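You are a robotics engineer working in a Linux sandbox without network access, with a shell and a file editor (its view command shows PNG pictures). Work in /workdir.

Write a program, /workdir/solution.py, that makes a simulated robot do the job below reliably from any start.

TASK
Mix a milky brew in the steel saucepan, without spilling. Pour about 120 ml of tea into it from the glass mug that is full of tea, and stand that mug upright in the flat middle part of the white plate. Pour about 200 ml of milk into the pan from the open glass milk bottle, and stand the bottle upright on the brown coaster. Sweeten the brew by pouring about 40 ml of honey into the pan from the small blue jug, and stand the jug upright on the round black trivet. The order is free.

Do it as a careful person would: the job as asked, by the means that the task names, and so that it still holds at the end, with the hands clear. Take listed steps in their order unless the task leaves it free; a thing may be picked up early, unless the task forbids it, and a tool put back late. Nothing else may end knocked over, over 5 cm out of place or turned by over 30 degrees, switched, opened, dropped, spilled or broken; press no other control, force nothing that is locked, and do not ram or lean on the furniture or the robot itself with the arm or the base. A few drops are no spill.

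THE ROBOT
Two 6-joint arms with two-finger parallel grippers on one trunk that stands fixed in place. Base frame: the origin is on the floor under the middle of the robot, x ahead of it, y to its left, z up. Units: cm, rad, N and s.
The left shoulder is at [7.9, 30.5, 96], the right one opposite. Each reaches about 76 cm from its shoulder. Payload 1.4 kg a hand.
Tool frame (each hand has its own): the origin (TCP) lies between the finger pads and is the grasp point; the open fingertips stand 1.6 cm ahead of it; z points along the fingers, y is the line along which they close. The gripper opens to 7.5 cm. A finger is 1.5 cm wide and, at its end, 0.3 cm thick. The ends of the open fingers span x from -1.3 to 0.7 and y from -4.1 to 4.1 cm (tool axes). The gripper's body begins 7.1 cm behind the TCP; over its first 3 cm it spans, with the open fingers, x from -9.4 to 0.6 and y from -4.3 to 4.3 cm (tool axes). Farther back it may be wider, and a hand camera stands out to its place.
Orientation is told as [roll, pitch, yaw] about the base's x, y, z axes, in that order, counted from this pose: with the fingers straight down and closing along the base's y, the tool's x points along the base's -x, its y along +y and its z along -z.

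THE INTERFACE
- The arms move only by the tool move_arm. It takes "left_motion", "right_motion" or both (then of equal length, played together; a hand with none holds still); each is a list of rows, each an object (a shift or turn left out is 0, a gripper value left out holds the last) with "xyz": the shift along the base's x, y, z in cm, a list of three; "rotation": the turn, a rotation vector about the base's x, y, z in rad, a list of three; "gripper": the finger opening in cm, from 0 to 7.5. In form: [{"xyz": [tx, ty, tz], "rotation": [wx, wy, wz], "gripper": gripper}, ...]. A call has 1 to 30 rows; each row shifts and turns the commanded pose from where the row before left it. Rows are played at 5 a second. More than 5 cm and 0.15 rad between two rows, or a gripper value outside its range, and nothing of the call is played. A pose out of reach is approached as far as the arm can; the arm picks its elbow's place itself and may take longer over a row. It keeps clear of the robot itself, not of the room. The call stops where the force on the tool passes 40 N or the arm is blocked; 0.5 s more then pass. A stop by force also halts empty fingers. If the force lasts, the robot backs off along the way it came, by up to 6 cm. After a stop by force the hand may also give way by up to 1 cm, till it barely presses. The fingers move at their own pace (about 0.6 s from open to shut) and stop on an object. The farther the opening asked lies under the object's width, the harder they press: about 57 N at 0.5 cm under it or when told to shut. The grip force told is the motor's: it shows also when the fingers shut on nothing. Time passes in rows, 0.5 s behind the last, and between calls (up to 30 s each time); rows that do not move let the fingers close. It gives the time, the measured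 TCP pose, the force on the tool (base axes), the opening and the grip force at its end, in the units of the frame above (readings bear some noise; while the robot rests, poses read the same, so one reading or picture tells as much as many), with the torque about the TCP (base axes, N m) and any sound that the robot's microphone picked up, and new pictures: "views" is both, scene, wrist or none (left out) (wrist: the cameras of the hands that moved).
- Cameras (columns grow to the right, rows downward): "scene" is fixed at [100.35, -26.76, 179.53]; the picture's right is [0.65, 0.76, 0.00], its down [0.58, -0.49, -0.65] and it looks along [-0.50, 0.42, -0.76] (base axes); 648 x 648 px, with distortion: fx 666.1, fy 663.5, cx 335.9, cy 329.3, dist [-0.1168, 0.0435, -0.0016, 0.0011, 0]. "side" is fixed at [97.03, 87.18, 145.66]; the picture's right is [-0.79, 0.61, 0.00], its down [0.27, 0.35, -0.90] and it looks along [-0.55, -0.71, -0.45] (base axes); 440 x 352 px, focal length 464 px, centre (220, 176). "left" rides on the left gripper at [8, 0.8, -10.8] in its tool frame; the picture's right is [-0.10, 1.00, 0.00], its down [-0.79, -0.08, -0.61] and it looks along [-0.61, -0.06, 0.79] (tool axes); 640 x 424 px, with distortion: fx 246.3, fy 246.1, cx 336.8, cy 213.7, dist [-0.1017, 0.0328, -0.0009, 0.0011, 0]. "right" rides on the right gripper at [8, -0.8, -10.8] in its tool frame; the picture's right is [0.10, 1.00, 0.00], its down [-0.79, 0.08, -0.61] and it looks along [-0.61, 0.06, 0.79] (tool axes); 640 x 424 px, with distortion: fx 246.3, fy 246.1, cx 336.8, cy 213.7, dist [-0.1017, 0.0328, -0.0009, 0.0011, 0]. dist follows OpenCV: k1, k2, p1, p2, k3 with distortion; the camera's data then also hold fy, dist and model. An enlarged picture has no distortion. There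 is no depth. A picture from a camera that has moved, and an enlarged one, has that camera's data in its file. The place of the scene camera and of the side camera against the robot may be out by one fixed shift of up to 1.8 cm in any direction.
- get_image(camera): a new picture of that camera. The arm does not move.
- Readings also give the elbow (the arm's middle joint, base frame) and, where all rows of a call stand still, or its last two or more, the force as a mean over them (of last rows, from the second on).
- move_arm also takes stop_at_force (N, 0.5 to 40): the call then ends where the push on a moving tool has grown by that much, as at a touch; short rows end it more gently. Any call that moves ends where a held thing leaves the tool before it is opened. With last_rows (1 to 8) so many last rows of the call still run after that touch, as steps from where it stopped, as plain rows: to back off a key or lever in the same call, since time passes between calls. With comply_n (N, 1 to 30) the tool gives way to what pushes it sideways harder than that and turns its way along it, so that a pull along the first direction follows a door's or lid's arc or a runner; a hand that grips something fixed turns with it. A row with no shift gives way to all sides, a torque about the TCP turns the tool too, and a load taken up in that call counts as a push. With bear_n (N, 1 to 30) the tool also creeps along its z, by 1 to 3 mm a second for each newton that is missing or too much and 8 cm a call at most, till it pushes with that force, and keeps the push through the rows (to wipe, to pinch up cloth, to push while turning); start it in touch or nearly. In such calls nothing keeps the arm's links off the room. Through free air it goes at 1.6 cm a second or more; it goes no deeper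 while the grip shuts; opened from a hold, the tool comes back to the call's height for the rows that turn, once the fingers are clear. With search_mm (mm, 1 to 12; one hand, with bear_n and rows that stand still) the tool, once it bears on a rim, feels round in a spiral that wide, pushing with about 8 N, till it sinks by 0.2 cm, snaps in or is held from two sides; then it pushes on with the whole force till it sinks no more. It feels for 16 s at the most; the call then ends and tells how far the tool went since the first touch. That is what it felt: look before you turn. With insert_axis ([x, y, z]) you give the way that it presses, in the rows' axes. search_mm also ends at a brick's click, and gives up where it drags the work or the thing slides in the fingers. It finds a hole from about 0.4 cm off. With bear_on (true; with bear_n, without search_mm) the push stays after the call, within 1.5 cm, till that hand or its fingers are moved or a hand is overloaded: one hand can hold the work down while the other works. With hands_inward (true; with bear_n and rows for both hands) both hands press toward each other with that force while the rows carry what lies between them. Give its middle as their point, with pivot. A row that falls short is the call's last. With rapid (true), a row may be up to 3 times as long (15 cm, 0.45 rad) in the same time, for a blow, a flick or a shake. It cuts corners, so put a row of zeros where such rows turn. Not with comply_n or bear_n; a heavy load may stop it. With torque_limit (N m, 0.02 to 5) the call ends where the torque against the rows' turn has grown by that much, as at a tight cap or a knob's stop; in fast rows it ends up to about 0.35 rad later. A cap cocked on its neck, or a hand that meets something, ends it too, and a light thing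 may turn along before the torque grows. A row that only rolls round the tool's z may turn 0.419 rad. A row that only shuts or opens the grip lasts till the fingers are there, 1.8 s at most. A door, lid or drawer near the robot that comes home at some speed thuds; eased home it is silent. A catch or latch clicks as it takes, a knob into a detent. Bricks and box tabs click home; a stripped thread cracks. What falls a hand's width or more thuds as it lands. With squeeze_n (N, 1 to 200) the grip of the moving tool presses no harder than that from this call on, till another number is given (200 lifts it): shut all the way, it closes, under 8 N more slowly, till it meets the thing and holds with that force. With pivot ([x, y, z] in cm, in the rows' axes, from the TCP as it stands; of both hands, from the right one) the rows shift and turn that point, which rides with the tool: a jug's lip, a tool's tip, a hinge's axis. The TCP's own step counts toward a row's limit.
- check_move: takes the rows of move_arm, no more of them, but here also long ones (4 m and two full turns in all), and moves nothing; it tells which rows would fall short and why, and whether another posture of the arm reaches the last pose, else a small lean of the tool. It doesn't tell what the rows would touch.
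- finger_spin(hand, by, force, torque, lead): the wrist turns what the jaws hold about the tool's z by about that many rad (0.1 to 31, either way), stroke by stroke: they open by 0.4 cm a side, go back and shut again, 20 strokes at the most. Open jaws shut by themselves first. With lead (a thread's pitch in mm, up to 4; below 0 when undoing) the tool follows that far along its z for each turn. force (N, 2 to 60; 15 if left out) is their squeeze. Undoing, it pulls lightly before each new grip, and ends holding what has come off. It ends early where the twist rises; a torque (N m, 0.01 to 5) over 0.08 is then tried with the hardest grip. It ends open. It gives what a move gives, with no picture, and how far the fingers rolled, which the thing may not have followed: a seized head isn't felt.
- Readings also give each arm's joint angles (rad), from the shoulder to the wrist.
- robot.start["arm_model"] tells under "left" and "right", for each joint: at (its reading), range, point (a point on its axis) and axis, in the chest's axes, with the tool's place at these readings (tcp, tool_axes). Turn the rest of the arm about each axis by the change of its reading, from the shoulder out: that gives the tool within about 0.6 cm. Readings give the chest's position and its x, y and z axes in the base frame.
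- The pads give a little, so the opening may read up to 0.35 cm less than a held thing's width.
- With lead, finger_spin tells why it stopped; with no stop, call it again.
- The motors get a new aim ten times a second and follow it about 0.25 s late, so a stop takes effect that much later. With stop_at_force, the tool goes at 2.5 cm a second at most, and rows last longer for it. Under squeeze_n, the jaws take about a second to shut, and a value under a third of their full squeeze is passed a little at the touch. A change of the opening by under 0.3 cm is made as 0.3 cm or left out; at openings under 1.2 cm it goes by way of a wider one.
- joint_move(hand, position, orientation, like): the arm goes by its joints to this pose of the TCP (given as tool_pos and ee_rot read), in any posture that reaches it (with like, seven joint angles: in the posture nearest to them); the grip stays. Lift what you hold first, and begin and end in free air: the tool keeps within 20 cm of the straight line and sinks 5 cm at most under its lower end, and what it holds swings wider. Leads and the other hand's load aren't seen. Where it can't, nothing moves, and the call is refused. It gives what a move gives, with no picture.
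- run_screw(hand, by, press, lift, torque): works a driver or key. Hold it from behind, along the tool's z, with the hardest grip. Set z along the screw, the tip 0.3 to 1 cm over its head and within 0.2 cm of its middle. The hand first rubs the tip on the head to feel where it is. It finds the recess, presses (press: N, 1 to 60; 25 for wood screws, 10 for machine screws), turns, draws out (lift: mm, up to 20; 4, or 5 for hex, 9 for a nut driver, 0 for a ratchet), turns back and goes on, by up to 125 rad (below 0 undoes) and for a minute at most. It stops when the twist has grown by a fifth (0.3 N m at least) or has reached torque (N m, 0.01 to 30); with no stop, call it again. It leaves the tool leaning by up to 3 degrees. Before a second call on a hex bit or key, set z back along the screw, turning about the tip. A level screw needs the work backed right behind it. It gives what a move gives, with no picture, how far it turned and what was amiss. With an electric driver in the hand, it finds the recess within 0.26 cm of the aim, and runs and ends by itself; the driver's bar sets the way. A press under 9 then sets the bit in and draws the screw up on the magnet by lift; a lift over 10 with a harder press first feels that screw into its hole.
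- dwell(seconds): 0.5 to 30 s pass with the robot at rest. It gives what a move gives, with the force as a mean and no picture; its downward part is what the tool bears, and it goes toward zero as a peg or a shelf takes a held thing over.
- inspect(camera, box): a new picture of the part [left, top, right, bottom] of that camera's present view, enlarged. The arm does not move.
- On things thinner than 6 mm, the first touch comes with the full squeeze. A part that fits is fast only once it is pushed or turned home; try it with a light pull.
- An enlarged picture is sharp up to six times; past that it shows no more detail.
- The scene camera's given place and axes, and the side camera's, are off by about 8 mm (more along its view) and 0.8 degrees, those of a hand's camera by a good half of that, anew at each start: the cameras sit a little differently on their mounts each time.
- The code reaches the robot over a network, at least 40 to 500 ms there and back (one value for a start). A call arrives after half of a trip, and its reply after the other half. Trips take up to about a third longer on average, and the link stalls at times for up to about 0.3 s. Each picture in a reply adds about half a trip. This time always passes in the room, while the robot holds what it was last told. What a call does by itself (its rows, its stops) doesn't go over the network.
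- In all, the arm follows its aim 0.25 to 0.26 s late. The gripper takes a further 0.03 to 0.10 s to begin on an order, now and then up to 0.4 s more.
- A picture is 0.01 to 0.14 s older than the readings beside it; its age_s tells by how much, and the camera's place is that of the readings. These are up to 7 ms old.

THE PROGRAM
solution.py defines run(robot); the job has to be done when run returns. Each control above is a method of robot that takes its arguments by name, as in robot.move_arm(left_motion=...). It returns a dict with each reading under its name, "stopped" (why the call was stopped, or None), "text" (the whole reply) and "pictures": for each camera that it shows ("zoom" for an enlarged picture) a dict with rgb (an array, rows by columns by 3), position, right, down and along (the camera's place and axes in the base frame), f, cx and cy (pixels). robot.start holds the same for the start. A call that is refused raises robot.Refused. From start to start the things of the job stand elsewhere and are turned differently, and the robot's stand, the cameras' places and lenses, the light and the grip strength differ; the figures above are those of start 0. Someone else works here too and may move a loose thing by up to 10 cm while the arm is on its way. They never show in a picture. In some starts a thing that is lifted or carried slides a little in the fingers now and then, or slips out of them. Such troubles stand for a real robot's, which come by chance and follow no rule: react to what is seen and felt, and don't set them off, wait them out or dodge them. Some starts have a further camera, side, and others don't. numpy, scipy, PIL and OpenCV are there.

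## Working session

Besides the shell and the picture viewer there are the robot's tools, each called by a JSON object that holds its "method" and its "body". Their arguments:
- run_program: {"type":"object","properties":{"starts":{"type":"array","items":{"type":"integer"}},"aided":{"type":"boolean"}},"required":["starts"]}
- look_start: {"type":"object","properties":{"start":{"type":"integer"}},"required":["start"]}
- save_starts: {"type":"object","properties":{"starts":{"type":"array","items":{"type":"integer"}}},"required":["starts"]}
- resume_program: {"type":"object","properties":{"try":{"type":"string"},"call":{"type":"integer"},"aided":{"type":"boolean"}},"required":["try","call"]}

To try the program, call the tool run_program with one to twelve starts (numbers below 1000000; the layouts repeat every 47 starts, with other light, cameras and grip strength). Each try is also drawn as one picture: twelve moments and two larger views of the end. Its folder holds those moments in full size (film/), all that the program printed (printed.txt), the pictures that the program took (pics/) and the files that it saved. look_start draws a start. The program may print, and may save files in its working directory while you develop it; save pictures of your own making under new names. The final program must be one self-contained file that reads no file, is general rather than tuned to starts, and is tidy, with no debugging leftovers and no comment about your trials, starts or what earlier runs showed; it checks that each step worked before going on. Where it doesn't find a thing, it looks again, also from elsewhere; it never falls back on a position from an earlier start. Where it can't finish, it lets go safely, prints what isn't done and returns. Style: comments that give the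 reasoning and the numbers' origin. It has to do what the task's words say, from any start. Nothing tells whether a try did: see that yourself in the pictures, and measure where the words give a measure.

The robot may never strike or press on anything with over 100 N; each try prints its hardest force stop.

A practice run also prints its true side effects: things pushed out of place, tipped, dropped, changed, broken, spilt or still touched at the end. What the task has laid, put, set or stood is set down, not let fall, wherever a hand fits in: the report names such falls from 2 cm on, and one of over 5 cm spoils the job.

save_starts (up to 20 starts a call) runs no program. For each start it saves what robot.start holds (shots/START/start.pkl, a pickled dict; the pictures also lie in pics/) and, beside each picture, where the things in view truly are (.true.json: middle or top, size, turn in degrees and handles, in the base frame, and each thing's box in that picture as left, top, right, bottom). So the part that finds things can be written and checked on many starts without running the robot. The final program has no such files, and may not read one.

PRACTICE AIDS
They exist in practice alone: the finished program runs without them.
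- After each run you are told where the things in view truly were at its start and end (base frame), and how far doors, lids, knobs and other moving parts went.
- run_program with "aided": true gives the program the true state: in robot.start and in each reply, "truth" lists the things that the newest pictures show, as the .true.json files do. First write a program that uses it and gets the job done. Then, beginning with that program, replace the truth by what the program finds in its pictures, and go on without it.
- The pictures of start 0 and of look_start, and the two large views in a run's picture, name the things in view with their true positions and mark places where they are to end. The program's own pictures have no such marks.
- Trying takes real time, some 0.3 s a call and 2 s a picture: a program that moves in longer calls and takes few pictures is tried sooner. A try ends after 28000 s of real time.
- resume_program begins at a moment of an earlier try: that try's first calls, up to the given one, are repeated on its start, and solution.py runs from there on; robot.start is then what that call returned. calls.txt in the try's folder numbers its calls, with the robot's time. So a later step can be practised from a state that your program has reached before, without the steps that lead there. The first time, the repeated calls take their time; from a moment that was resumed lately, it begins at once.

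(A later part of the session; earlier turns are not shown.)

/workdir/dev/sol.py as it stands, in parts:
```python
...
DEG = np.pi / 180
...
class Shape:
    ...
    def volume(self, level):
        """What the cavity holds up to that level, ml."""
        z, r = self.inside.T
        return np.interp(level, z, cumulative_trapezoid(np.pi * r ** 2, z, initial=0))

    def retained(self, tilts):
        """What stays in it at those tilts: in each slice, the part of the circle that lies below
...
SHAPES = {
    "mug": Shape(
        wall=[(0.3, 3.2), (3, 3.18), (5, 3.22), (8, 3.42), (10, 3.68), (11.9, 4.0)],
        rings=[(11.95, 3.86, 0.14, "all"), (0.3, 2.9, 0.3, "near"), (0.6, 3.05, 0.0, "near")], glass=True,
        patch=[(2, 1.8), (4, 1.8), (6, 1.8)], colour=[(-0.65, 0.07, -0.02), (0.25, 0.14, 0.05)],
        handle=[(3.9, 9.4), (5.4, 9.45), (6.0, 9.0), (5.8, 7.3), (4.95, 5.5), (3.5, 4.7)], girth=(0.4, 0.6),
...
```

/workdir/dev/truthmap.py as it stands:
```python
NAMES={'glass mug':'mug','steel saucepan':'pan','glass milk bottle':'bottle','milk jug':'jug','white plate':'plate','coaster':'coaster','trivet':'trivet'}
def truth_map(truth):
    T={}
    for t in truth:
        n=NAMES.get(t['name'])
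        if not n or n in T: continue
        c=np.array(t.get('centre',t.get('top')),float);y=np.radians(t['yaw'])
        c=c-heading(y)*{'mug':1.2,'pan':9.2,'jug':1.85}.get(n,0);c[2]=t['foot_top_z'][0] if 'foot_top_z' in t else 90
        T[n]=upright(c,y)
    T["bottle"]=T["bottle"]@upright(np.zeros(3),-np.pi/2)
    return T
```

```bash
cd /workdir; cat src/c_shapes.py; cat dev/t76.py
```

```text
# ---------------------------------------------------------------- the things' shapes

def circle(z, radius, count):
    return heading((np.arange(count) + 0.5) * 2 * np.pi / count) * radius + z * UP


def in_mm(length):
    return np.clip(10 * length + 0.5, 0, 399).astype(int)


class Shape:
    """A body of revolution about z, with its origin under its foot and its handle or front toward x.

    wall:   (z, radius) up the outside.
    rings:  edges that run round it, as (z, radius, roundness, part). The edge is the outline of a
            torus with that minor radius: its outer one, or its inner one if the value is negative.
            `part` tells whether "all" of it shows or only the "near" or "far" half.
    handle: (radius, z) along the handle's middle; `girth` is its half thickness and half width.
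    spout:  how far the rim is drawn out opposite the handle, and over what angle.
    labels: (azimuth, half the angle it spans, bottom, top) of each paper label, and of the white field in one.
    inside: (z, radius) up the cavity.
    patch:  (z, radius) of circles that lie in its plainly coloured part.
    colour: that part's usual colour and how much it varies, as View.colour tells it.
    """

    def __init__(self, wall, rings, patch, colour, glass=False, flat=False,
                 handle=None, girth=None, spout=None, labels=(), inside=None):
        self.wall, self.rings, self.glass, self.flat = spline(wall, 40), rings, glass, flat
        self.patch, self.colour = np.vstack([circle(z, r, 7) for z, r in patch]), np.array(colour)
        self.handle = None if handle is None else spline(handle, 20)
        self.girth, self.spout, self.labels = girth, spout, labels
        self.inside = None if inside is None else spline(inside, 60)
        self.height = max([self.wall[-1, 0]] + [z + abs(round_) for z, _, round_, _ in rings])
        self.width = self.wall[:, 1].max()
        self.centre = 0.36 * self.height * UP  # of gravity, about half full
        self.balls = self._surface_balls()
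        self._to_body, self._to_handle = self._distance_tables()

    def radius(self, z):
        return np.interp(z, *self.wall.T)

    def _distance_tables(self):
        """Signed distance to the body, and distance to the handle's middle, over (radius, z) in mm."""
        r, z = np.mgrid[:400, :400] / 10
        solid, off_handle = (r <= self.radius(z)) & (z <= self.height), np.ones(r.shape, bool)
        if self.handle is not None:
            off_handle[tuple((10 * spline(self.handle, 200)).round().astype(int).T)] = False
        return (distance_transform_edt(~solid) - distance_transform_edt(solid)) / 10, distance_transform_edt(off_handle) / 10

    def handle_gap(self, points):
        """Distance of points (in the shape's frame) from the handle."""
        if self.handle is None:
            return np.full(points.shape[:-1], np.inf)
        (thick, wide), (x, y, z) = self.girth, np.moveaxis(points, -1, 0)
        aside = np.maximum(np.abs(y) - (wide - thick), 0)
        return np.sqrt(self._to_handle[in_mm(x), in_mm(z)] ** 2 + np.minimum(x, 0) ** 2 + aside ** 2) - thick

    def body_gap(self, points):
        return self._to_body[in_mm(np.hypot(points[..., 0], points[..., 1])), in_mm(points[..., 2])]

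    def _surface_balls(self):
        """Points of the surface, about 2 cm apart, in the form of hand_balls."""
        heights = np.linspace(0, self.height, int(self.height / 2) + 2)
        points = np.vstack([circle(z, self.radius(z), int(3 * self.radius(z))) for z in heights])
        balls = np.c_[points, np.zeros(len(points))]
        if self.handle is not None:
            balls = np.vstack([balls, [(r, 0, z, self.girth[1]) for r, z in self.handle[1::2]]])
        return balls

    def outline(self, eye, body=True, details=True):
        """Points and tangents of the edges seen from `eye`, all in the shape's frame.
        The details are the edges that tell how it is turned."""
        parts = []
        if body:
            parts += ([] if self.flat else self._sides(eye)) + [self._ring(eye, *ring) for ring in self.rings]
        if details:
            parts += [self._label(eye, *label) for label in self.labels]
        if details and self.handle is not None:
            middle = np.insert(self.handle, 1, 0, axis=1)
            along = unit(np.gradient(middle, axis=0))
            across = unit(np.cross(along, middle - eye))
            half = np.hypot(self.girth[0] * np.hypot(across[:, 0], across[:, 2]), self.girth[1] * across[:, 1])
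            parts += [(middle + side * half[:, None] * across, along) for side in (-1, 1)]
        points, tangents = (np.vstack(column) for column in zip(*parts))
        seen = np.ones(len(points), bool)
        if not self.flat:
            rays = points[:, None] + unit(eye - points)[:, None] * np.arange(0.5, 20, 0.5)[:, None]
            hidden = ((self.body_gap(rays) < -0.25) & (rays[..., 2] > 0)).any(1)
            from_above = (points[:, 2] > self.height - 0.6) & (eye[2] > self.height)
            seen = ~hidden | from_above | (self.glass & (points[:, 2] > self.height - 2.5))
        self.last_groups = np.concatenate([np.full(len(a), i) for i, (a, b) in enumerate(parts)])[seen]  # DEV
        return points[seen], unit(tangents[seen])

    def _sides(self, eye):
        """The two lines along which sight grazes the wall."""
        # As many points as keep them about as far apart in the picture as those of the rings.
        length = np.ptp(self.wall[:, 0]) * np.hypot(*eye[:2]) / np.linalg.norm(eye - self.height / 2 * UP)
        z = np.linspace(*self.wall[[0, -1], 0], int(9 * length / self.width) + 2)
        r, slope = self.radius(z), (self.radius(z + 0.1) - self.radius(z - 0.1)) / 0.2
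        cosine = (r + slope * (eye[2] - z)) / np.hypot(*eye[:2])
        z, r, slope, cosine = (column[np.abs(cosine) < 0.97] for column in (z, r, slope, cosine))
        parts = []
        for side in (-1, 1):
            out = heading(azimuth_of(eye) + side * np.arccos(cosine))
            points = out * r[:, None] + z[:, None] * UP
            plain = (z < self.height - 2.3) | (out[:, 0] > -0.6) | (self.spout is None)
            parts.append((points[plain], np.cross(out - slope[:, None] * UP, points - eye)[plain]))
        return parts

    def _ring(self, eye, z, r, roundness, part):
        points = circle(z, r, int(56 * r / self.width))
        if self.spout and z > self.height / 2:
            points[:, :2] *= 1 + self.spout_bulge(azimuth_of(points))[:, None] / r
        along = np.roll(points, -1, 0) - np.roll(points, 1, 0)
        across = unit(np.cross(along, eye - points)) * np.sign(eye[2] - z)
        near = points[:, :2] @ eye[:2] > r * r
        shown = {"all": near | True, "near": near, "far": ~near}[part]
        return (points + roundness * across)[shown], along[shown]

    def _label(self, eye, middle, half, bottom, top):
        angles = middle + np.linspace(-half, half, 17)
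        edge = np.vstack([grid(angles, [bottom, top], [0]), grid(angles[[0, -1]], np.linspace(bottom, top, 7), [1])])
        out = heading(edge[:, 0])
        points = out * self.radius(edge[:, 1:2]) + edge[:, 1:2] * UP
        near = (out * unit(eye - points)).sum(1) > 0.2
        return points[near], np.where(edge[:, 2:], UP, np.cross(UP, out))[near]

    def label_borders(self, inset):
        """Points just inside the borders of the two paper labels, and their fellows just outside."""
        sides = [[], []]
        for (middle, half, bottom, top), outward in itertools.product(self.labels[:2], (0, 1)):
            # The blue line at the bottom of the back label is 0.15 cm high.
            out, low = (inset, inset) if outward else (-inset, -min(inset, 0.08))
            sides[outward] += [grid(middle + np.linspace(-1, 1, 13) * (half - 0.1), [bottom - low, top + out], [0]),
                               grid(middle + np.array([-1, 1]) * (half + out / self.width), np.linspace(bottom + 0.4, top - 0.4, 6), [0])]
        places = np.array([np.vstack(side) for side in sides])
        return heading(places[..., 0]) * self.width + places[..., 1:2] * UP

    def labelled(self, azimuths, heights, margin):
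        """Whether those places of the wall lie under a label, or within `margin` cm of one."""
        covered = np.zeros(np.broadcast_shapes(np.shape(azimuths), np.shape(heights)), bool)
        for middle, half, _, top in self.labels:
            covered |= (np.abs(wrap(azimuths - middle)) < half + margin / self.width) & (heights < top + margin)
        return covered

    def volume(self, level):
        """What the cavity holds up to that level, ml."""
        z, r = self.inside.T
        return np.interp(level, z, cumulative_trapezoid(np.pi * r ** 2, z, initial=0))

    def retained(self, tilts):
        """What stays in it at those tilts: in each slice, the part of the circle that lies below
        the highest point that the liquid has to pass on its way out."""
        (z, r), tilts = self.inside.T, np.asarray(tilts)[..., None]
        floor = z * np.cos(tilts) - r * np.sin(tilts)
        weir = np.maximum.accumulate(floor[..., ::-1], -1)[..., ::-1]
        edge = np.clip((z * np.cos(tilts) - weir) / (r * np.sin(tilts)), -1, 1)
        return np.trapezoid(r ** 2 * (np.arccos(edge) - edge * np.sqrt(1 - edge ** 2)), z)

    def lip(self, azimuth):
        """The point of the rim that way."""
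        z, r = self.inside[-1]
        return heading(azimuth) * (r + self.spout_bulge(azimuth)) + z * UP

    def spout_bulge(self, azimuth):
        out, angle = self.spout or (0, 1)
        return out * np.exp(-(wrap(azimuth - np.pi) / angle) ** 2)


SHAPES = {
    "mug": Shape(
        wall=[(0.3, 3.2), (3, 3.18), (5, 3.22), (8, 3.42), (10, 3.68), (11.9, 4.0)],
        rings=[(11.95, 3.86, 0.14, "all"), (0.3, 2.9, 0.3, "near"), (0.6, 3.05, 0.0, "near")], glass=True,
        patch=[(2, 1.8), (4, 1.8), (6, 1.8)], colour=[(-0.65, 0.07, -0.02), (0.25, 0.14, 0.05)],
        handle=[(3.9, 9.4), (5.4, 9.45), (6.0, 9.0), (5.8, 7.3), (4.95, 5.5), (3.5, 4.7)], girth=(0.4, 0.6),
        inside=[(0.6, 2.9), (3, 2.92), (5, 2.96), (8, 3.16), (10, 3.42), (12.1, 3.75)]),
    "bottle": Shape(
        wall=[(0.8, 3.6), (8, 3.6), (10.1, 3.38), (13.2, 2.62), (16.3, 1.88), (18.6, 1.85)],
        rings=[(18.6, 1.65, 0.2, "all"), (17.1, 1.9, 0.12, "near"), (0.7, 2.9, 0.7, "near")],
        labels=[(0.0, 75 * DEG, 1.22, 8.0), (np.pi, 63 * DEG, 1.53, 6.91), (np.pi, 55 * DEG, 1.68, 6.33)],
        glass=True, patch=[(9.0, 1.2), (9.7, 2.0)], colour=[(0.42, -0.15, 0.04), (0.2, 0.09, 0.04)],
        inside=[(0.6, 3.0), (1.2, 3.35), (8, 3.35), (10.1, 3.13), (13.2, 2.37), (16.3, 1.6), (18.8, 1.5)]),
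    "jug": Shape(
        wall=[(0.4, 2.8), (1.5, 3.3), (3.4, 3.75), (5.5, 3.42), (7.75, 2.98), (9.7, 3.08)],
        rings=[(9.8, 2.92, 0.17, "all"), (0.4, 2.35, 0.4, "near")], spout=(0.85, 0.42),
        patch=[(1.5, 2.2), (3, 2.8), (5, 2.2)], colour=[(-0.55, -0.62, -0.08), (0.45, 0.17, 0.06)],
        handle=[(3.3, 8.25), (4.6, 8.7), (6.2, 8.1), (7.08, 6.4), (6.5, 4.5), (5.2, 3.1), (4, 2.6)], girth=(0.43, 0.62),
        inside=[(0.5, 2.5), (1.5, 2.97), (3.4, 3.42), (5.5, 3.1), (7.75, 2.66), (10, 2.78)]),
    "pan": Shape(
        wall=[(1.0, 8.2), (2, 8.5), (4, 8.65), (8.2, 8.8)], rings=[(8.6, 9.33, 0.07, "all"), (8.3, 9.0, -0.3, "all")],
        patch=[(8, 4), (8, 7)], colour=[(-0.25, -0.16, 0.02), (0.5, 0.09, 0.04)],
        handle=[(9.3, 7.5), (13.3, 8.7), (16, 9.6), (20, 10.6), (27, 11.5)], girth=(0.85, 1.2)),
    "plate": Shape(
        wall=[(0, 6), (1.7, 10)], rings=[(1.75, 9.85, 0.15, "all")], flat=True,
        patch=[(1.2, 6), (1.5, 8.5)], colour=[(0.29, -0.08, -0.01), (0.14, 0.07, 0.04)]),
    "coaster": Shape(
        wall=[(0, 5), (0.6, 5)], rings=[(0.5, 4.9, 0.1, "far"), (0.1, 4.9, 0.1, "near")], flat=True,
        patch=[(0.6, 2.5), (0.6, 4)], colour=[(-0.06, 0.33, 0.07), (0.25, 0.09, 0.04)]),
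    "trivet": Shape(
        wall=[(0, 8.5), (1.8, 8.5)], rings=[(1.4, 8.1, 0.4, "all")], flat=True,
        patch=[(1.7, 5), (1.7, 6.5), (1.7, 7.7)], colour=[(-0.42, -0.12, -0.01), (0.22, 0.08, 0.04)]),
}


class Grip(NamedTuple):
    """A way to grip a vessel across its axis."""
    height: float
    short: float    # how far the grasp point stays short of the axis
    pitches: tuple  # of the fingers below the level, degrees
    handles: tuple  # angles from the fingers' direction round to the vessel's handle, degrees
    ways: tuple     # (back, up) from where the open hand may come, and to where it may leave
    pours: tuple = ()  # angles from the fingers' direction round to the lip; empty if it can't pour
    width: float = 6.5   # of what lies between the pads
    loose: float = 5.6   # an opening under this tells that the vessel has slid too far to go on
    amiss: tuple = ()    # (from, to, forward, up): fingers that shut to such an opening should be moved so
    drop: float = 0.0    # the way in ends with so many cm straight down
    tells: tuple = ((0, -9, 0),)  # (opening, short, height): the least `short` and `height` that an opening goes with

    def mended(self, hold, opening):
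        """The vessel's pose in the tool frame, slid as far as the opening tells that it must have."""
        tool, (openings, shorts, heights) = hold.inverse(), np.transpose(self.tells)
        back = -unit(tool.R[:, 2] * [1, 1, 0])
        lack = np.interp(opening, openings, shorts) - tool.p @ back, np.interp(opening, openings, heights) - tool.p[2]
        return tool.shifted(np.maximum(lack, 0) @ [back, UP]).inverse()


class Job(NamedTuple):
    liquid: str
    millilitres: float
    mat: str
    seat: float      # height at which the vessel stands on its mat
    leeway: float    # how far from the mat's middle it may be put
    empty: float     # the vessel's own weight, N
    density: float   # N per ml
    usual: float     # about how much it holds at first, ml
    dry: float       # up to this tilt nothing runs out of it, degrees
    steepest: float  # the largest tilt that the pour may need, degrees
    throw: float     # how far the stream may have arced beyond the lip when it passes the pan's rim
    grips: tuple

    def weight(self, volume=None):
        return self.empty + self.density * (self.usual if volume is None else volume)


# Mug and bottle pour to the side of the fingers: the wrist rolls, which costs no reach, and the
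# weight bears on the pads instead of twisting between them.
SIDEWAYS = (90, -90, 72, -72, 58, -58)
JOBS = {
    # The jug's handle is in the way of such a grip. It is taken from above with its spout toward the
    # hand's camera, which then looks into it, and pours by raising the fingers. So steep a hand
    # doesn't reach far, so the jug is taken anew by a flat grip on its neck for the trivet.
    "jug": Job("honey", 40, "trivet", 1.8, 3.2, 2.2, 0.0139, 112, 50, 97, 0.5, (
        Grip(8.9, 0.85, (80, 74), (0, 12, -12), ((1.0, 5.5), (7.0, 2.0)), (180,), 6.1, amiss=(6.17, 7.0, 0.0, 0.45)),
        Grip(8.5, 0.0, (70, 55), (0, 30, -30, 180, 150, -150), ((2.5, 6.0),)),
        Grip(8.4, 0.5, (10, 18, 26), (0, 25, -25, 180, 160, -160), ((9.0, 3.0), (7.0, 6.0), (3.0, 7.0))))),
    # The mug's rim is wider than the hand opens, so the hand passes under it, with the handle between
    # the fingers or away from them. It stops short of the axis, or the handle would meet the palm.
    "mug": Job("tea", 120, "plate", 0.8, 0.0, 2.2, 0.0098, 205, 39, 80, 2.5, (
        Grip(6.0, 0.5, (26, 30), (180, 170, -170, 160, -160, 0, 20, -20, 40, -40), ((8.5, 2.0), (7.5, 0.5)), SIDEWAYS,
             6.9, 6.75, (6.0, 6.9, 0.25, 0.3), tells=((6.45, 1.5, 0), (7.05, 0.5, 0), (7.5, -0.3, 0))),)),
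    # The bottle would slide and swing in a grip on its tapering shoulder, so it is held by its body, at
    # its centre of gravity. That is within 0.3 cm of the hand's opening: the fingers come down over the taper.
    "bottle": Job("milk", 200, "coaster", 0.6, 0.0, 3.8, 0.0101, 337, 39, 94, 2.5, (
        Grip(7.0, 0.6, (24, 26), tuple(range(-170, 181, 10)), ((9.0, 3.0), (7.5, 1.0)), SIDEWAYS,
             6.9, 6.5, drop=3.8, tells=((5.0, -9, 13.7), (6.45, -9, 10.7), (6.7, -9, 9.2), (6.8, -9, 0))),)),
}


from show import *
J=SHAPES['jug']
def level(v,p):
    p,s=fit(v,J,p,[.3]*3+[.005,.005,.05],.25)
    e=(v.eye-p.p)@p.R;zs=np.arange(1.0,6,.02);az=azimuth_of(e)+np.pi+span(50*DEG,4*DEG)
    r=np.interp(zs,*J.inside.T);P=heading(az)*r[:,None,None]+zs[:,None,None]*UP
    ok=np.ones(P.shape[:2],bool)
    for z,rr in((8,2.6),(10,2.7)):
        Q=P+(e-P)*((z-P[...,2:])/(e[2]-P[...,2:]));ok&=np.hypot(Q[...,0],Q[...,1])<rr-.12
    W=p.carry(P);st=(v.colour(W-.15*UP,1.5)-v.colour(W+.15*UP,1.5))[...,1]
    sc=(st*ok).sum(1)/(ok.sum(1)+4);b=sc.argmax()
    return (zs[b],float(J.volume(zs[b])),sc[b],W[b][ok[b]]) if sc[b]>.12 and ok[b].sum()>6 else None
if __name__=='__main__':
  items=[]
  for run in sorted(glob.glob('/workdir/runs/'+sys.argv[1]+'_start*')):
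    try: L,V=pickle.load(open(run+'/log.pkl','rb'))
    except Exception: continue
    txt=open(run+'/out.txt').read()
    calls=[d['call'] for d in V if d['tag']=='hold' and d['name']=='jug' and d['pose'][1][2,2]<.5]
    if not calls: continue
    res=[[],[]]
    for d in V:
        if d['tag']=='verify scene' and d['name']=='jug' and d['sure']>.7:
            v=view(d);r=level(v,Pose(*d['pose']))
            if r: res[d['call']>calls[0]].append((round(r[1]),r[3],v,d))
    if res[0] or res[1]: print(run[-12:],[r[0] for r in res[0]],[r[0] for r in res[1]],'poured',round(np.mean([r[0] for r in res[0]])-np.mean([r[0] for r in res[1]])) if res[0] and res[1] else '')
    if res[0] and res[1]:
        for vol,W,v,d in(res[0][0],res[1][-1]):
            p=Pose(*d['pose']);im=(255*(v.rgb[:,:,::-1]/255.)**.55).astype(np.uint8).copy();dots(im,v,W[::3],(0,0,255),1.5)
            c=v.project(p.carry(np.array([[0,0,9.0]])))[0];r=int(4.5*v.scale(p.p+[0,0,9]))
            items.append((f"{run[-8:]} {vol}",cv2.getRectSubPix(im,(2*r,2*r),tuple(map(float,c)))))
  sheet(items[:32],8,240)
```

```bash
cd /workdir/dev; export OMP_NUM_THREADS=1; python3 - <<'EOF'
from sol import *
J=SHAPES['jug']
for t in range(50,100,2): print(t, round(float(J.retained(t*DEG)),1), end=' | ')
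print()
for z in np.arange(1,6,.25): print(z, round(float(J.volume(z)),1), end=' | ')
EOF
echo; cat p12.py; echo ------; cat th.py | head -60; for i in 52 53 54 55 56 57 58; do echo "--- t$i"; head -30 t$i.py; done
```

```text
50 182.0 | 52 174.1 | 54 165.5 | 56 156.4 | 58 146.7 | 60 136.4 | 62 125.6 | 64 114.7 | 66 103.8 | 68 93.1 | 70 82.7 | 72 72.6 | 74 62.8 | 76 53.5 | 78 44.6 | 80 36.3 | 82 28.5 | 84 21.6 | 86 15.8 | 88 10.9 | 90 7.3 | 92 4.9 | 94 3.1 | 96 1.8 | 98 0.8 | 
1.0 10.9 | 1.25 17.2 | 1.5 23.9 | 1.75 31.0 | 2.0 38.6 | 2.25 46.5 | 2.5 54.8 | 2.75 63.4 | 3.0 72.3 | 3.25 81.4 | 3.5 90.6 | 3.75 99.7 | 4.0 108.8 | 4.25 117.6 | 4.5 126.3 | 4.75 134.7 | 5.0 142.8 | 5.25 150.7 | 5.5 158.4 | 5.75 165.8 | 

CAL=[([30.73, 30.12, 103.29], 'mug'), ([30.46, 29.81, 88.4], 'bottle'), ([29.15, 37.72, 88.42], 'jug'), ([29.28, 37.82, 88.5], 'jug')]
_main=main
def main(robot):
    v=next((v for p,v in CAL if np.abs(np.array(p)-robot.start['left_tool_pos']).max()<0.15),None)
    if v is None: return _main(robot)
    global plan_pour
    real=plan_pour;SHAPES2=SHAPES
    def off(g,T):
        SHAPES['pan2']=SHAPES['pan']
        try: return max((real(g,dict(T,pan2=T['pan'],pan=upright(T['pan'].p+d,0))) for d in ([-10,20,0],[-8,-34,0],[-16,0,0])),key=lambda P:P.worth)
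        finally: del SHAPES['pan2']
    plan_pour=off
    C=Cook(robot);C.unfinished=lambda:[v] if v not in C.poured else []
    C.work();say('CAL',v)
------
from show import *
exec(open('truthmap.py').read())
def raw(L,call,n):
    for t in L[call-1][2].get('truth') or []:
        if NAMES.get(t['name'])==n: return t
if __name__=='__main__':
  for r in sys.argv[1].split(','):
    L,V=logs(r);n=sys.argv[2];print(r);h0=None;lw=None
    for i,d in enumerate(V):
        if d['name']==n and d['tag']=='hold':
            t=raw(L,d['call'],n);p=Pose(*d['pose']);tool=Pose(*d['tool'])
            if t is None: continue
            if h0 is None: h0=tool.inverse()@p
            q=tool@h0;c=q.carry(np.array([[{'mug':1.2,'jug':1.85}.get(n,0),0,SHAPES[n].height/2]]))[0]
            fwd=np.cross(tool.R[:,1],q.R[:,2]);B=np.c_[fwd,tool.R[:,1],q.R[:,2]]
            print(' ',i,'#',d['call'],'w',d['w'],'true-first (fwd,side,up)',(np.array(t['centre'])-c)@B,'est up',round((p.p-q.p)@q.R[:,2],2),'tilt',t['tilt'],round(np.arccos(min(1,p.R[2,2]))/DEG),'yaw',round(t['yaw']-azimuth_of(p.R[:,0])/DEG))
--- t52
from show import *
import sol
sol.print=lambda *a,**k:None
def things_of(run):
    L,V=logs(run);d=[d for d in V if d['tag']=='resect'][-1];return {n:Pose(*p) for n,p in d['things'].items()},L,V
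for run,hand,rest in [('030_start33','left',[41.74,30.23,90]),('030_start18','right',[45.05,18.92,90])]:
    T,L,V=things_of(run)
    d=[d for d in V if d['tag']=='hold'][-1] if run.endswith('33') else [d for d in V if d['tag']=='hold' and d['call']<330][-1]
    tool,load=Pose(*d['tool']),Pose(*d['pose']);hold=tool.inverse()@load
    print(run,{n:p.p[:2] for n,p in T.items()},'tool',tool.p,'az',azimuth_of(tool.R[:,2])/DEG,'pitch',np.arcsin(-tool.R[2,2])/DEG)
    del T['jug']
    g=Grasp(hand,'jug',JOBS['jug'].grips[2],hold);st=plan_on_mat(g,T);m=g.mover();end=slides(m.tool_for(st.pose),st.lift).at(0)
    print(st.worth,st.pose.p,st.lift,'end',end.p,azimuth_of(end.R[:,2])/DEG)
    res=[]
    for stops in m.detours(tool,end):
        legs=[sweep(hand,a,b,8+int(np.linalg.norm(b.p-a.p)/2)) for a,b in zip(stops,stops[1:])];path=chain(*legs)
        room,arm=posture(hand,path);gaps=m.gaps(path,arm,T);i=gaps.argmin()
        who={n:round(float(m.gaps(path.at([i]),arm[[i]],{n:T[n]})[0]),1) for n in T}
        print([s.p for s in stops[1:-1]],'gap %.1f at %d/%d'%(gaps.min(),i,len(gaps)),path.p[i],min(who,key=who.get),'room %.1f'%room.min(),room.argmin(),'ends',gaps[[0,-1]],room[[0,-1]])
--- t53
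from show import *
import re
NM={'glass mug':'mug','steel saucepan':'pan','glass milk bottle':'bottle','milk jug':'jug','white plate':'plate','coaster':'coaster','trivet':'trivet'}
OFF={'mug':[1.2,0,6.05],'jug':[1.85,0,5],'bottle':[0,0,9.4]}
def level_shift(view,seen,expected,sh=2.,sv=.7,so=.3):
    ray=unit(expected-view.eye);A=np.eye(3)-np.outer(ray,ray);S=np.diag([sh,sh,sv])**2
    return S@np.linalg.solve(A@S@A+so**2*np.eye(3),A@(seen-expected))
rows=[]
for r in sorted(glob.glob('/workdir/runs/029*')+glob.glob('/workdir/runs/030*')):
    r=r.split('/')[-1];L,V=logs(r);txt=open(f'/workdir/runs/{r}/out.txt').read()
    maperr={m[0]:np.array(m[1].split(),float) for m in re.findall(r'^map (\w+) \[(.*?)\]',txt,re.M)}
    for i,d in enumerate(V):
        if not d['tag'].startswith('load'): continue
        n=d['name'];T={NM.get(t['name']):t for t in L[d['call']-1][2].get('truth') or []}
        if n not in T: continue
        v=view(d);sh=SHAPES[n];load=Pose(*d['load']);found=Pose(*d['pose']);sure=d['sure'];s2=0
        if n=='bottle':
            f2,s2=by_labels(v,sh,faced(v,sh,found) if 0 else load,2.5,10*DEG,0.04)
        else: f2=found
        tr=np.array(T[n]['centre']);near=min((k for k in ('pan','plate','coaster','trivet') if k in T and k in maperr),key=lambda k:np.hypot(*(np.array(T[k].get('centre',T[k].get('top')))[:2]+[0,9.2*(k=='pan')]-tr[:2])),default=None)
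        if near is None: continue
        e0=load.carry(np.array([OFF[n]]))[0]-tr-maperr[near]
        m=middle_of(sh,load);a=at_height(v,middle_of(sh,found),m[2])-m;b=level_shift(v,middle_of(sh,f2),m)
        rows.append((r,i,d['tag'],n,near,e0,e0+a,e0+b,sure,s2,T[n]['tilt']))
pickle.dump(rows,open('/tmp/t53.pkl','wb'))
for cam in('load scene','load side'):
    for n in OFF:
        for overpan in (0,1):
            X=[x for x in rows if x[2]==cam and x[3]==n and (x[4]=='pan')==overpan]
            if X: print(cam,n,'pan' if overpan else 'mat',len(X),*['rms %.2f max %.1f |'%(np.sqrt(np.mean([x[k][:2]@x[k][:2] for x in X])),max(np.hypot(*x[k][:2]) for x in X)) for k in (5,6,7)],'z before',np.mean([x[5][2] for x in X]).round(2),np.std([x[5][2] for x in X]).round(2),'after',np.std([x[7][2] for x in X]).round(2))
--- t54
from show import *
import re
sh=SHAPES['bottle']
def contrast(view,pose,inset=0.12):
    inner, outer = pose.carry(sh.label_borders(inset))
    seen = view.sees(inner) & (((outer - pose.p) * [1, 1, 0] * unit(view.eye - outer)).sum(1) > 0.25 * sh.width)
    if not seen.any(): return 0,0
    redder = view.colour(outer[seen], 0.75) - view.colour(inner[seen], 0.75)
    return np.tanh(redder[..., 1] / 0.3).sum() / (seen.sum() + 2),seen.sum()
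def parts(v,p):
    patch=p.carry(sh.patch);pl=v.sees(patch)
    return (on_edges(v,sh,p,False),likeness(v,sh,patch[pl]).mean() if pl.any() else .5,*contrast(v,p))
rows=[];rng=np.random.default_rng(0)
for r in sorted(glob.glob('/workdir/runs/030*')):
    r=r.split('/')[-1];L,V=logs(r);txt=open(f'/workdir/runs/{r}/out.txt').read()
    maperr={m[0]:np.array(m[1].split(),float) for m in re.findall(r'^map (\w+) \[(.*?)\]',txt,re.M)};last=None
    for i,d in enumerate(V):
        if d['name']!='bottle' or d['tag'].split()[-1] not in('scene','side') or d['call']<25: continue
        T=[t for t in L[d['call']-1][2].get('truth') or [] if 'bottle' in t['name']]
        if not T: continue
        t=T[0];key=(d['tag'],tuple(t['centre']))
        if key==last: continue
        last=key
        v=view(d);tp=upright(np.array(t['centre'])-9.4*UP+maperr['bottle'],t['yaw']*DEG)
        g=Pose(*d['load']) if 'load' in d else upright(tp.p+rng.normal(0,.7,3)*[1,1,0],t['yaw']*DEG+rng.normal(0,.07))
        tilt=0.04 if 'load' in d else 0.015
        a,sa=locate(v,sh,g,2.0,tilt);a2,sa2=by_labels(v,sh,a,0.8,10*DEG,tilt);b,sb=by_labels(v,sh,g,2.5,10*DEG,tilt)
        def err(p):
            e=middle_of(sh,p)-middle_of(sh,tp);ray=unit(middle_of(sh,tp)-v.eye);return np.linalg.norm(e-ray*(ray@e))
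        side=unit(np.cross(tp.p-v.eye,UP));gf=g.shifted(side*5.5*rng.choice([-1,1]));f,sf=by_labels(v,sh,gf,2.0,10*DEG,tilt);f2,_=locate(v,sh,gf,1.5,tilt)
--- t55
from show import *
import re
OFF={'mug':[1.2,0,6.05],'jug':[1.85,0,5],'bottle':[0,0,9.4]};TN={'mug':'glass mug','jug':'milk jug','bottle':'glass milk bottle'}
def rd(r,h): return Pose(np.array(r[h+'_tool_pos'],float),Rotation.from_euler("xyz", r[f"{h}_ee_rot"]).as_matrix() @ np.diag([-1.0, 1.0, -1.0]))
D={}
for r in sorted(glob.glob('/workdir/runs/029*')+glob.glob('/workdir/runs/030*')):
    r=r.split('/')[-1];L,V=logs(r)
    for i,d in enumerate(V):
        if d['tag']!='hold': continue
        h=L[d['call']-1][1]['camera'];n=d['name']
        rep=next(x[2] for x in L[d['call']-1::-1] if h+'_tool_pos' in x[2])
        hold=Pose(*d['tool']).inverse()@Pose(*d['pose']);bel=Pose(*d['pose']).carry(np.array([OFF[n]]))[0]
        T=[t for t in L[d['call']-1][2].get('truth') or [] if t['name']==TN[n] and np.linalg.norm(np.array(t['centre'])-bel)<7]
        if not T: continue
        t=T[0];R=rd(rep,h)
        D.setdefault((r,h),[]).append(dict(i=i,n=n,read=tuple(R),hold=tuple(hold),c=np.array(t['centre']),tilt=t['tilt'],yaw=t['yaw'],bel=bel,lifted=t['foot_top_z'][0]>92))
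pickle.dump(D,open('/tmp/t55.pkl','wb'))
--- t56
from show import *
OFF={'mug':[1.2,0,6.05],'jug':[1.85,0,5],'bottle':[0,0,9.4]}
D=pickle.load(open('/tmp/t55.pkl','rb'))
for (r,h),X in D.items():
    Y=[]
    for x in X:
        if not Y or np.linalg.norm(x['c']-Y[-1]['c'])>1.5: Y.append(x)
    if len(Y)<8: continue
    R=chain(*[Pose(*x['read']) for x in Y]);q=joint_angles(h,R);P=np.array([Pose(*x['hold']).carry(np.array([OFF[x['n']]]))[0] for x in Y]);ax=np.array([x['hold'][1][:,2] for x in Y])
    C=np.array([x['c'] for x in Y]);tilt=np.array([x['tilt'] for x in Y])
    def pred(x,mode):
        T=tool_pose(h,q+x[:6]*DEG*(mode>0))@Pose(x[6:9]*(mode!=1),turn(x[9:12]*DEG*(mode!=1)))
        return T.p+(T.R@P[...,None])[...,0]+x[12:15]*(mode==0),np.arccos((T.R@ax[...,None])[:,2,0])/DEG
    out=[]
    for mode in (0,1,2):
        def f(x):
            c,t=pred(x,mode);return np.r_[(c-C).ravel()/.3,(t-tilt)/2,x/([3]*6+[1]*3+[3]*3+[2]*3)]
        x=least_squares(f,np.zeros(15)+.01).x;c,t=pred(x,mode);out.append('%.2f/%.1f'%(np.sqrt(((c-C)**2).sum(1).mean()),np.std(t-tilt)))
        if mode==1: x1=x
    c,t=pred(np.zeros(15),0);B=np.array([x['bel'] for x in Y])-C
    print(r[:11],h[0],len(Y),'raw %.2f max %.1f'%(np.sqrt(((c-C)**2).sum(1).mean()),np.linalg.norm(c-C,axis=1).max()),'believed sd %.2f'%np.sqrt(B.var(0).sum()),'tool+base,joints,joints+tool',*out,x1[:6].round(1),x[6:12].round(1))
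--- t57
from show import *
D=pickle.load(open('/tmp/t55.pkl','rb'))
for (r,h),X in D.items():
    if r[:3]!='030': continue
    L,V=logs(r);last=None;row=[]
    for x in X:
        if x['n']=='jug' or (last is not None and np.linalg.norm(x['c']-last)<1.5): continue
        last=x['c'];d=V[x['i']];v=view(d);load=Pose(*d['pose']);T=Pose(*d['tool'])
        v.screens=np.vstack([v.screens,thing_screens(x['n'],load)])
        tw=plumb(v)
        if tw is None: row.append(f"{x['n'][0]}T{x['tilt']} b{np.arccos(load.R[2,2])/DEG:.0f} -");continue
        w=turn_vector(tw)/DEG;fw=heading(azimuth_of(T.R[:,2]));left=np.cross(UP,fw)
        row.append(f"{x['n'][0]}T{x['tilt']} b{np.arccos(load.R[2,2])/DEG:.0f} p{np.arccos((tw@load.R)[2,2])/DEG:.0f}({w@left:.1f},{w@fw:.1f})")
    print(r[4:],h[0],' | '.join(row[:9]),flush=True)
--- t58
from show import *
items=[];D={}
for r in '029_start14,029_start15,029_start20,029_start22,029_start23,030_start18,030_start30,030_start32,030_start36,030_start38,030_start40,030_start41,030_start33,030_start42,030_start31,030_start28,030_start39'.split(','):
    L,V=logs(r);X=[d for d in V if d['tag']=='hold' and d['name']=='jug']
    X=[(np.arccos(min(1,Pose(*d['pose']).R[2,2]))/DEG,d) for d in X];X=[x for x in X if 43<x[0]<77]
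    if r=='030_start18': X=X[-7:]
    D[r]=X
    if len(D)>12: continue
    X=X[-5:]
    for t,d in X:
        v=view(d);p=Pose(*d['pose']);c=v.project(p.carry(np.array([[-3.3,0,9.9]])))[0].astype(int)
        im=v.rgb[max(c[1]-50,0):c[1]+30,c[0]-45:c[0]+45,::-1][::-1,::-1]
        items.append((f"{r[9:]} {t:.0f} {amber_area(v,p):.2f}",cv2.resize(im,None,fx=2.5,fy=2.5,interpolation=cv2.INTER_CUBIC)))
pickle.dump(D,open('/tmp/t58.pkl','wb'))
sheet(items,10,190)
```

```bash
cd /workdir; ls runs | tr '\n' ' '; echo; grep -h -E "amber|top jug" runs/034_start107/out.txt; ls runs/034_start107 runs/034_start107/film; cat src/d_x.py
```

```text
004_start0 004_start4 005_start0 005_start35 006_start35 007_start19 008_start25 008_start4 008_start5 008_start7 009_start0 009_start19 009_start29 009_start37 009_start4 009_start5 010_start0 010_start19 010_start29 010_start4 010_start5 011_start0 012_start0 012_start7 013_start7 014_start7 015_start7 016_start7 017_start7 018_start7 019_start0 019_start11 020_start0 020_start11 021_start13 021_start26 021_start34 022_start13 022_start19 022_start26 022_start3 022_start34 022_start6 022_start9 023_start1 023_start2 024_start2 024_start6 025_start0 025_start1 025_start10 025_start4 025_start6 025_start8 026_start0 026_start1 026_start10 026_start4 026_start53 026_start8 027_start0 027_start1 027_start10 027_start4 027_start53 027_start8 028_start0 028_start1 028_start12 028_start13 028_start14 028_start15 028_start16 028_start17 028_start19 028_start26 028_start3 028_start8 029_start1 029_start12 029_start14 029_start15 029_start16 029_start20 029_start21 029_start22 029_start23 029_start24 029_start27 029_start8 030_start18 030_start28 030_start30 030_start31 030_start32 030_start33 030_start36 030_start38 030_start39 030_start40 030_start41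 030_start42 031_start43 031_start44 031_start45 031_start46 031_start47 031_start48 031_start49 031_start50 031_start51 031_start52 031_start54 031_start55 032_start18 032_start30 032_start31 032_start33 032_start36 032_start39 032_start43 032_start44 032_start45 032_start46 032_start51 032_start52 033_start100 033_start101 033_start102 033_start103 033_start104 033_start105 033_start106 033_start129 033_start94 033_start95 033_start96 033_start97 034_start107 034_start108 034_start109 034_start110 034_start111 034_start113 034_start114 034_start115 034_start116 034_start117 034_start149 034_start176 
amber 53 53.4 0.21
amber 55 54.8 0.26
amber 57 56.7 0.17
amber 59 59.1 0.16
amber 61 61.2 0.08
amber 63 63.3 0.82
top jug 80.3 read 81.1
runs/034_start107:
calls.txt
film
film.png
log.pkl
out.txt
pics
printed.txt
solution.py

runs/034_start107/film:
00_0s.png
01_42s.png
02_73s.png
03_121s.png
04_180s.png
05_250s.png
06_301s.png
07_362s.png
08_413s.png
09_477s.png
10_514s.png
11_597s.png


# ---------------------------------------------------------------- gauging

def slid_down(view, shape, pose):
    """How far below `pose` the held mug has slid. Clear glass takes on whatever is behind it,
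    so only the edges of its thick foot count, and no slide is likeliest."""
    points, tangents = shape.outline((view.eye - pose.p) @ pose.R)
    foot = (points[:, 2] < 1.4) & (np.abs(tangents[:, 2]) < 0.5)
    if not foot.any():
        return 0.0
    drops = np.arange(-0.9, 5.0, 0.03)  # then it would hang by its rim
    scores = match(view, pose.carry(points[foot]), tangents[foot] @ pose.R.T, -drops[:, None] * pose.R[:, 2], 0.05)
    best = (scores - np.interp(np.abs(drops), [0, 0.3, 2], [0, 0.09, 0.14])).argmax()
    slid_down.dev = scores[best], np.where(np.abs(drops - drops[best]) > 0.25, scores, -1).max()  # DEV
    return float(drops[best]) if scores[best] > 0.15 else 0.0


def swung(view, shape, tool, hold):
    """The hold of the jug, which may have slid, and swung about the line between the pads.
    It changes only if the outline then fits well, and clearly better."""
    shifts, tried = grid(span(0.8, 0.1), [0], span(0.8, 0.1)) @ tool.R.T, []
    for angle in span(24 * DEG, 2 * DEG):
        guess = tool @ Pose(np.zeros(3), turn([0, 1, 0], angle)) @ hold
        points, tangents = seen_outline(view, shape, guess)
        seen = view.sees(points)
        if seen.any():
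            scores = match(view, points[seen], tangents[seen], shifts, 0.08) - 0.04 * np.linalg.norm(shifts, axis=1)
            tried.append((scores.max() - 0.1 * abs(angle) - min(0.7 * abs(angle), 0.05), guess.shifted(shifts[scores.argmax()])))
    if not tried:
        return hold
    found, _ = fit(view, shape, max(tried, key=lambda pair: pair[0])[1], [0.2] * 3 + [0.02, 0.02, 0.04], 0.3)
    now, before = on_edges(view, shape, found), on_edges(view, shape, tool @ hold)
    swung.dev = now, before  # DEV
    return tool.inverse() @ found if now > max(before + 0.06, 0.5) else hold


def tea_tint(view, pose):
    """How dark and brown the mug's lower half is: over 0.6 with tea in it, and under 0.45 without."""
    patch = pose.carry(SHAPES["mug"].patch)
    plain = view.sees(patch)
    return np.percentile(view.colour(patch[plain]) @ [-1, 3, -3], 70) if plain.any() else 0.0


def amber_area(view, pose):
    """How much (square cm) of the jug's spout is yellower than its dark inside. The glaze is blue,
    and its highlights are pink rather than yellow, so this grows when honey comes into view."""
    step, level = 0.05, [SHAPES["jug"].height - 0.1]
    spout, inside = (view.colour(pose.carry(grid(np.arange(*ends, step), span(1.1, step), level)), 0.75) @ [0, 0.5, 1]
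                     for ends in [(-4.6, -2.0), (-2.0, -1.2)])
    return float(np.clip((spout - np.median(inside) - 0.15) / 0.1, 0, 1).sum() * step ** 2)


def liquid_volume(view, shape, pose, expected, doubt):
    """What an upright glass vessel holds, by the edge that its level draws on the near wall."""
    levels = np.arange(1.5, 11.8, 0.03)
    volumes = shape.volume(levels)
    likely = np.abs(volumes - expected) < 4 * doubt
    azimuths = azimuth_of((view.eye - pose.p) @ pose.R) + span(57 * DEG, 3 * DEG)
    outward = heading(azimuths) * (shape.radius(levels) - 0.22)[:, None, None]  # the glass is about that thick
    heights = levels[:, None] - outward @ pose.R[2] / pose.R[2, 2]  # the level stays level if the vessel leans
    points = pose.carry(outward + heights[..., None] * UP)
    # A label's upper edge would pass for a level, so the wall counts only from 0.8 cm above it.
    bare = ~shape.labelled(azimuths, heights - 0.5, 0.3) & view.frames(view.project(points))
    step, wide = (view.colour(points - half * pose.R[:, 2]) - view.colour(points + half * pose.R[:, 2]) for half in (0.12, 0.36))
    if shape.labels:
        # Milk hides all behind it, so in each column its level is the lowest sharp edge. From 6.5 cm up
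        # the hand shades it; there it is enough that the milk is smooth just below.
        size = np.linalg.norm(step, axis=-1)
        sharp = size - np.clip(((wide * unit(step)).sum(-1) - size) / 2, 0, size)
        edge = np.tanh((sharp / 0.07) ** 2) * bare
        below = np.maximum(np.maximum.accumulate(edge * ((levels < 6.5) & likely)[:, None]), 0.7 * edge)
        strength = edge - np.vstack([0 * below[:10], below[:-10]])
    else:  # tea takes the blue out of whatever is behind it, and leaves the red
        strength = 0.6 * np.tanh(step @ [-1, 1 / 2, 1 / 3] / 0.15) + 0.4 * np.tanh(step[..., 1] / 0.1)
    scores = likely * (strength * bare).sum(1) / (bare.sum(1) + 3)
    best = (scores - 0.05 * np.minimum(((volumes - expected) / doubt) ** 2, 8)).argmax()
    liquid_volume.dev = scores[best], np.where(np.abs(levels - levels[best]) > 0.4, scores, -1).max()  # DEV
    return float(volumes[best]) if scores[best] > 0.2 else None
```

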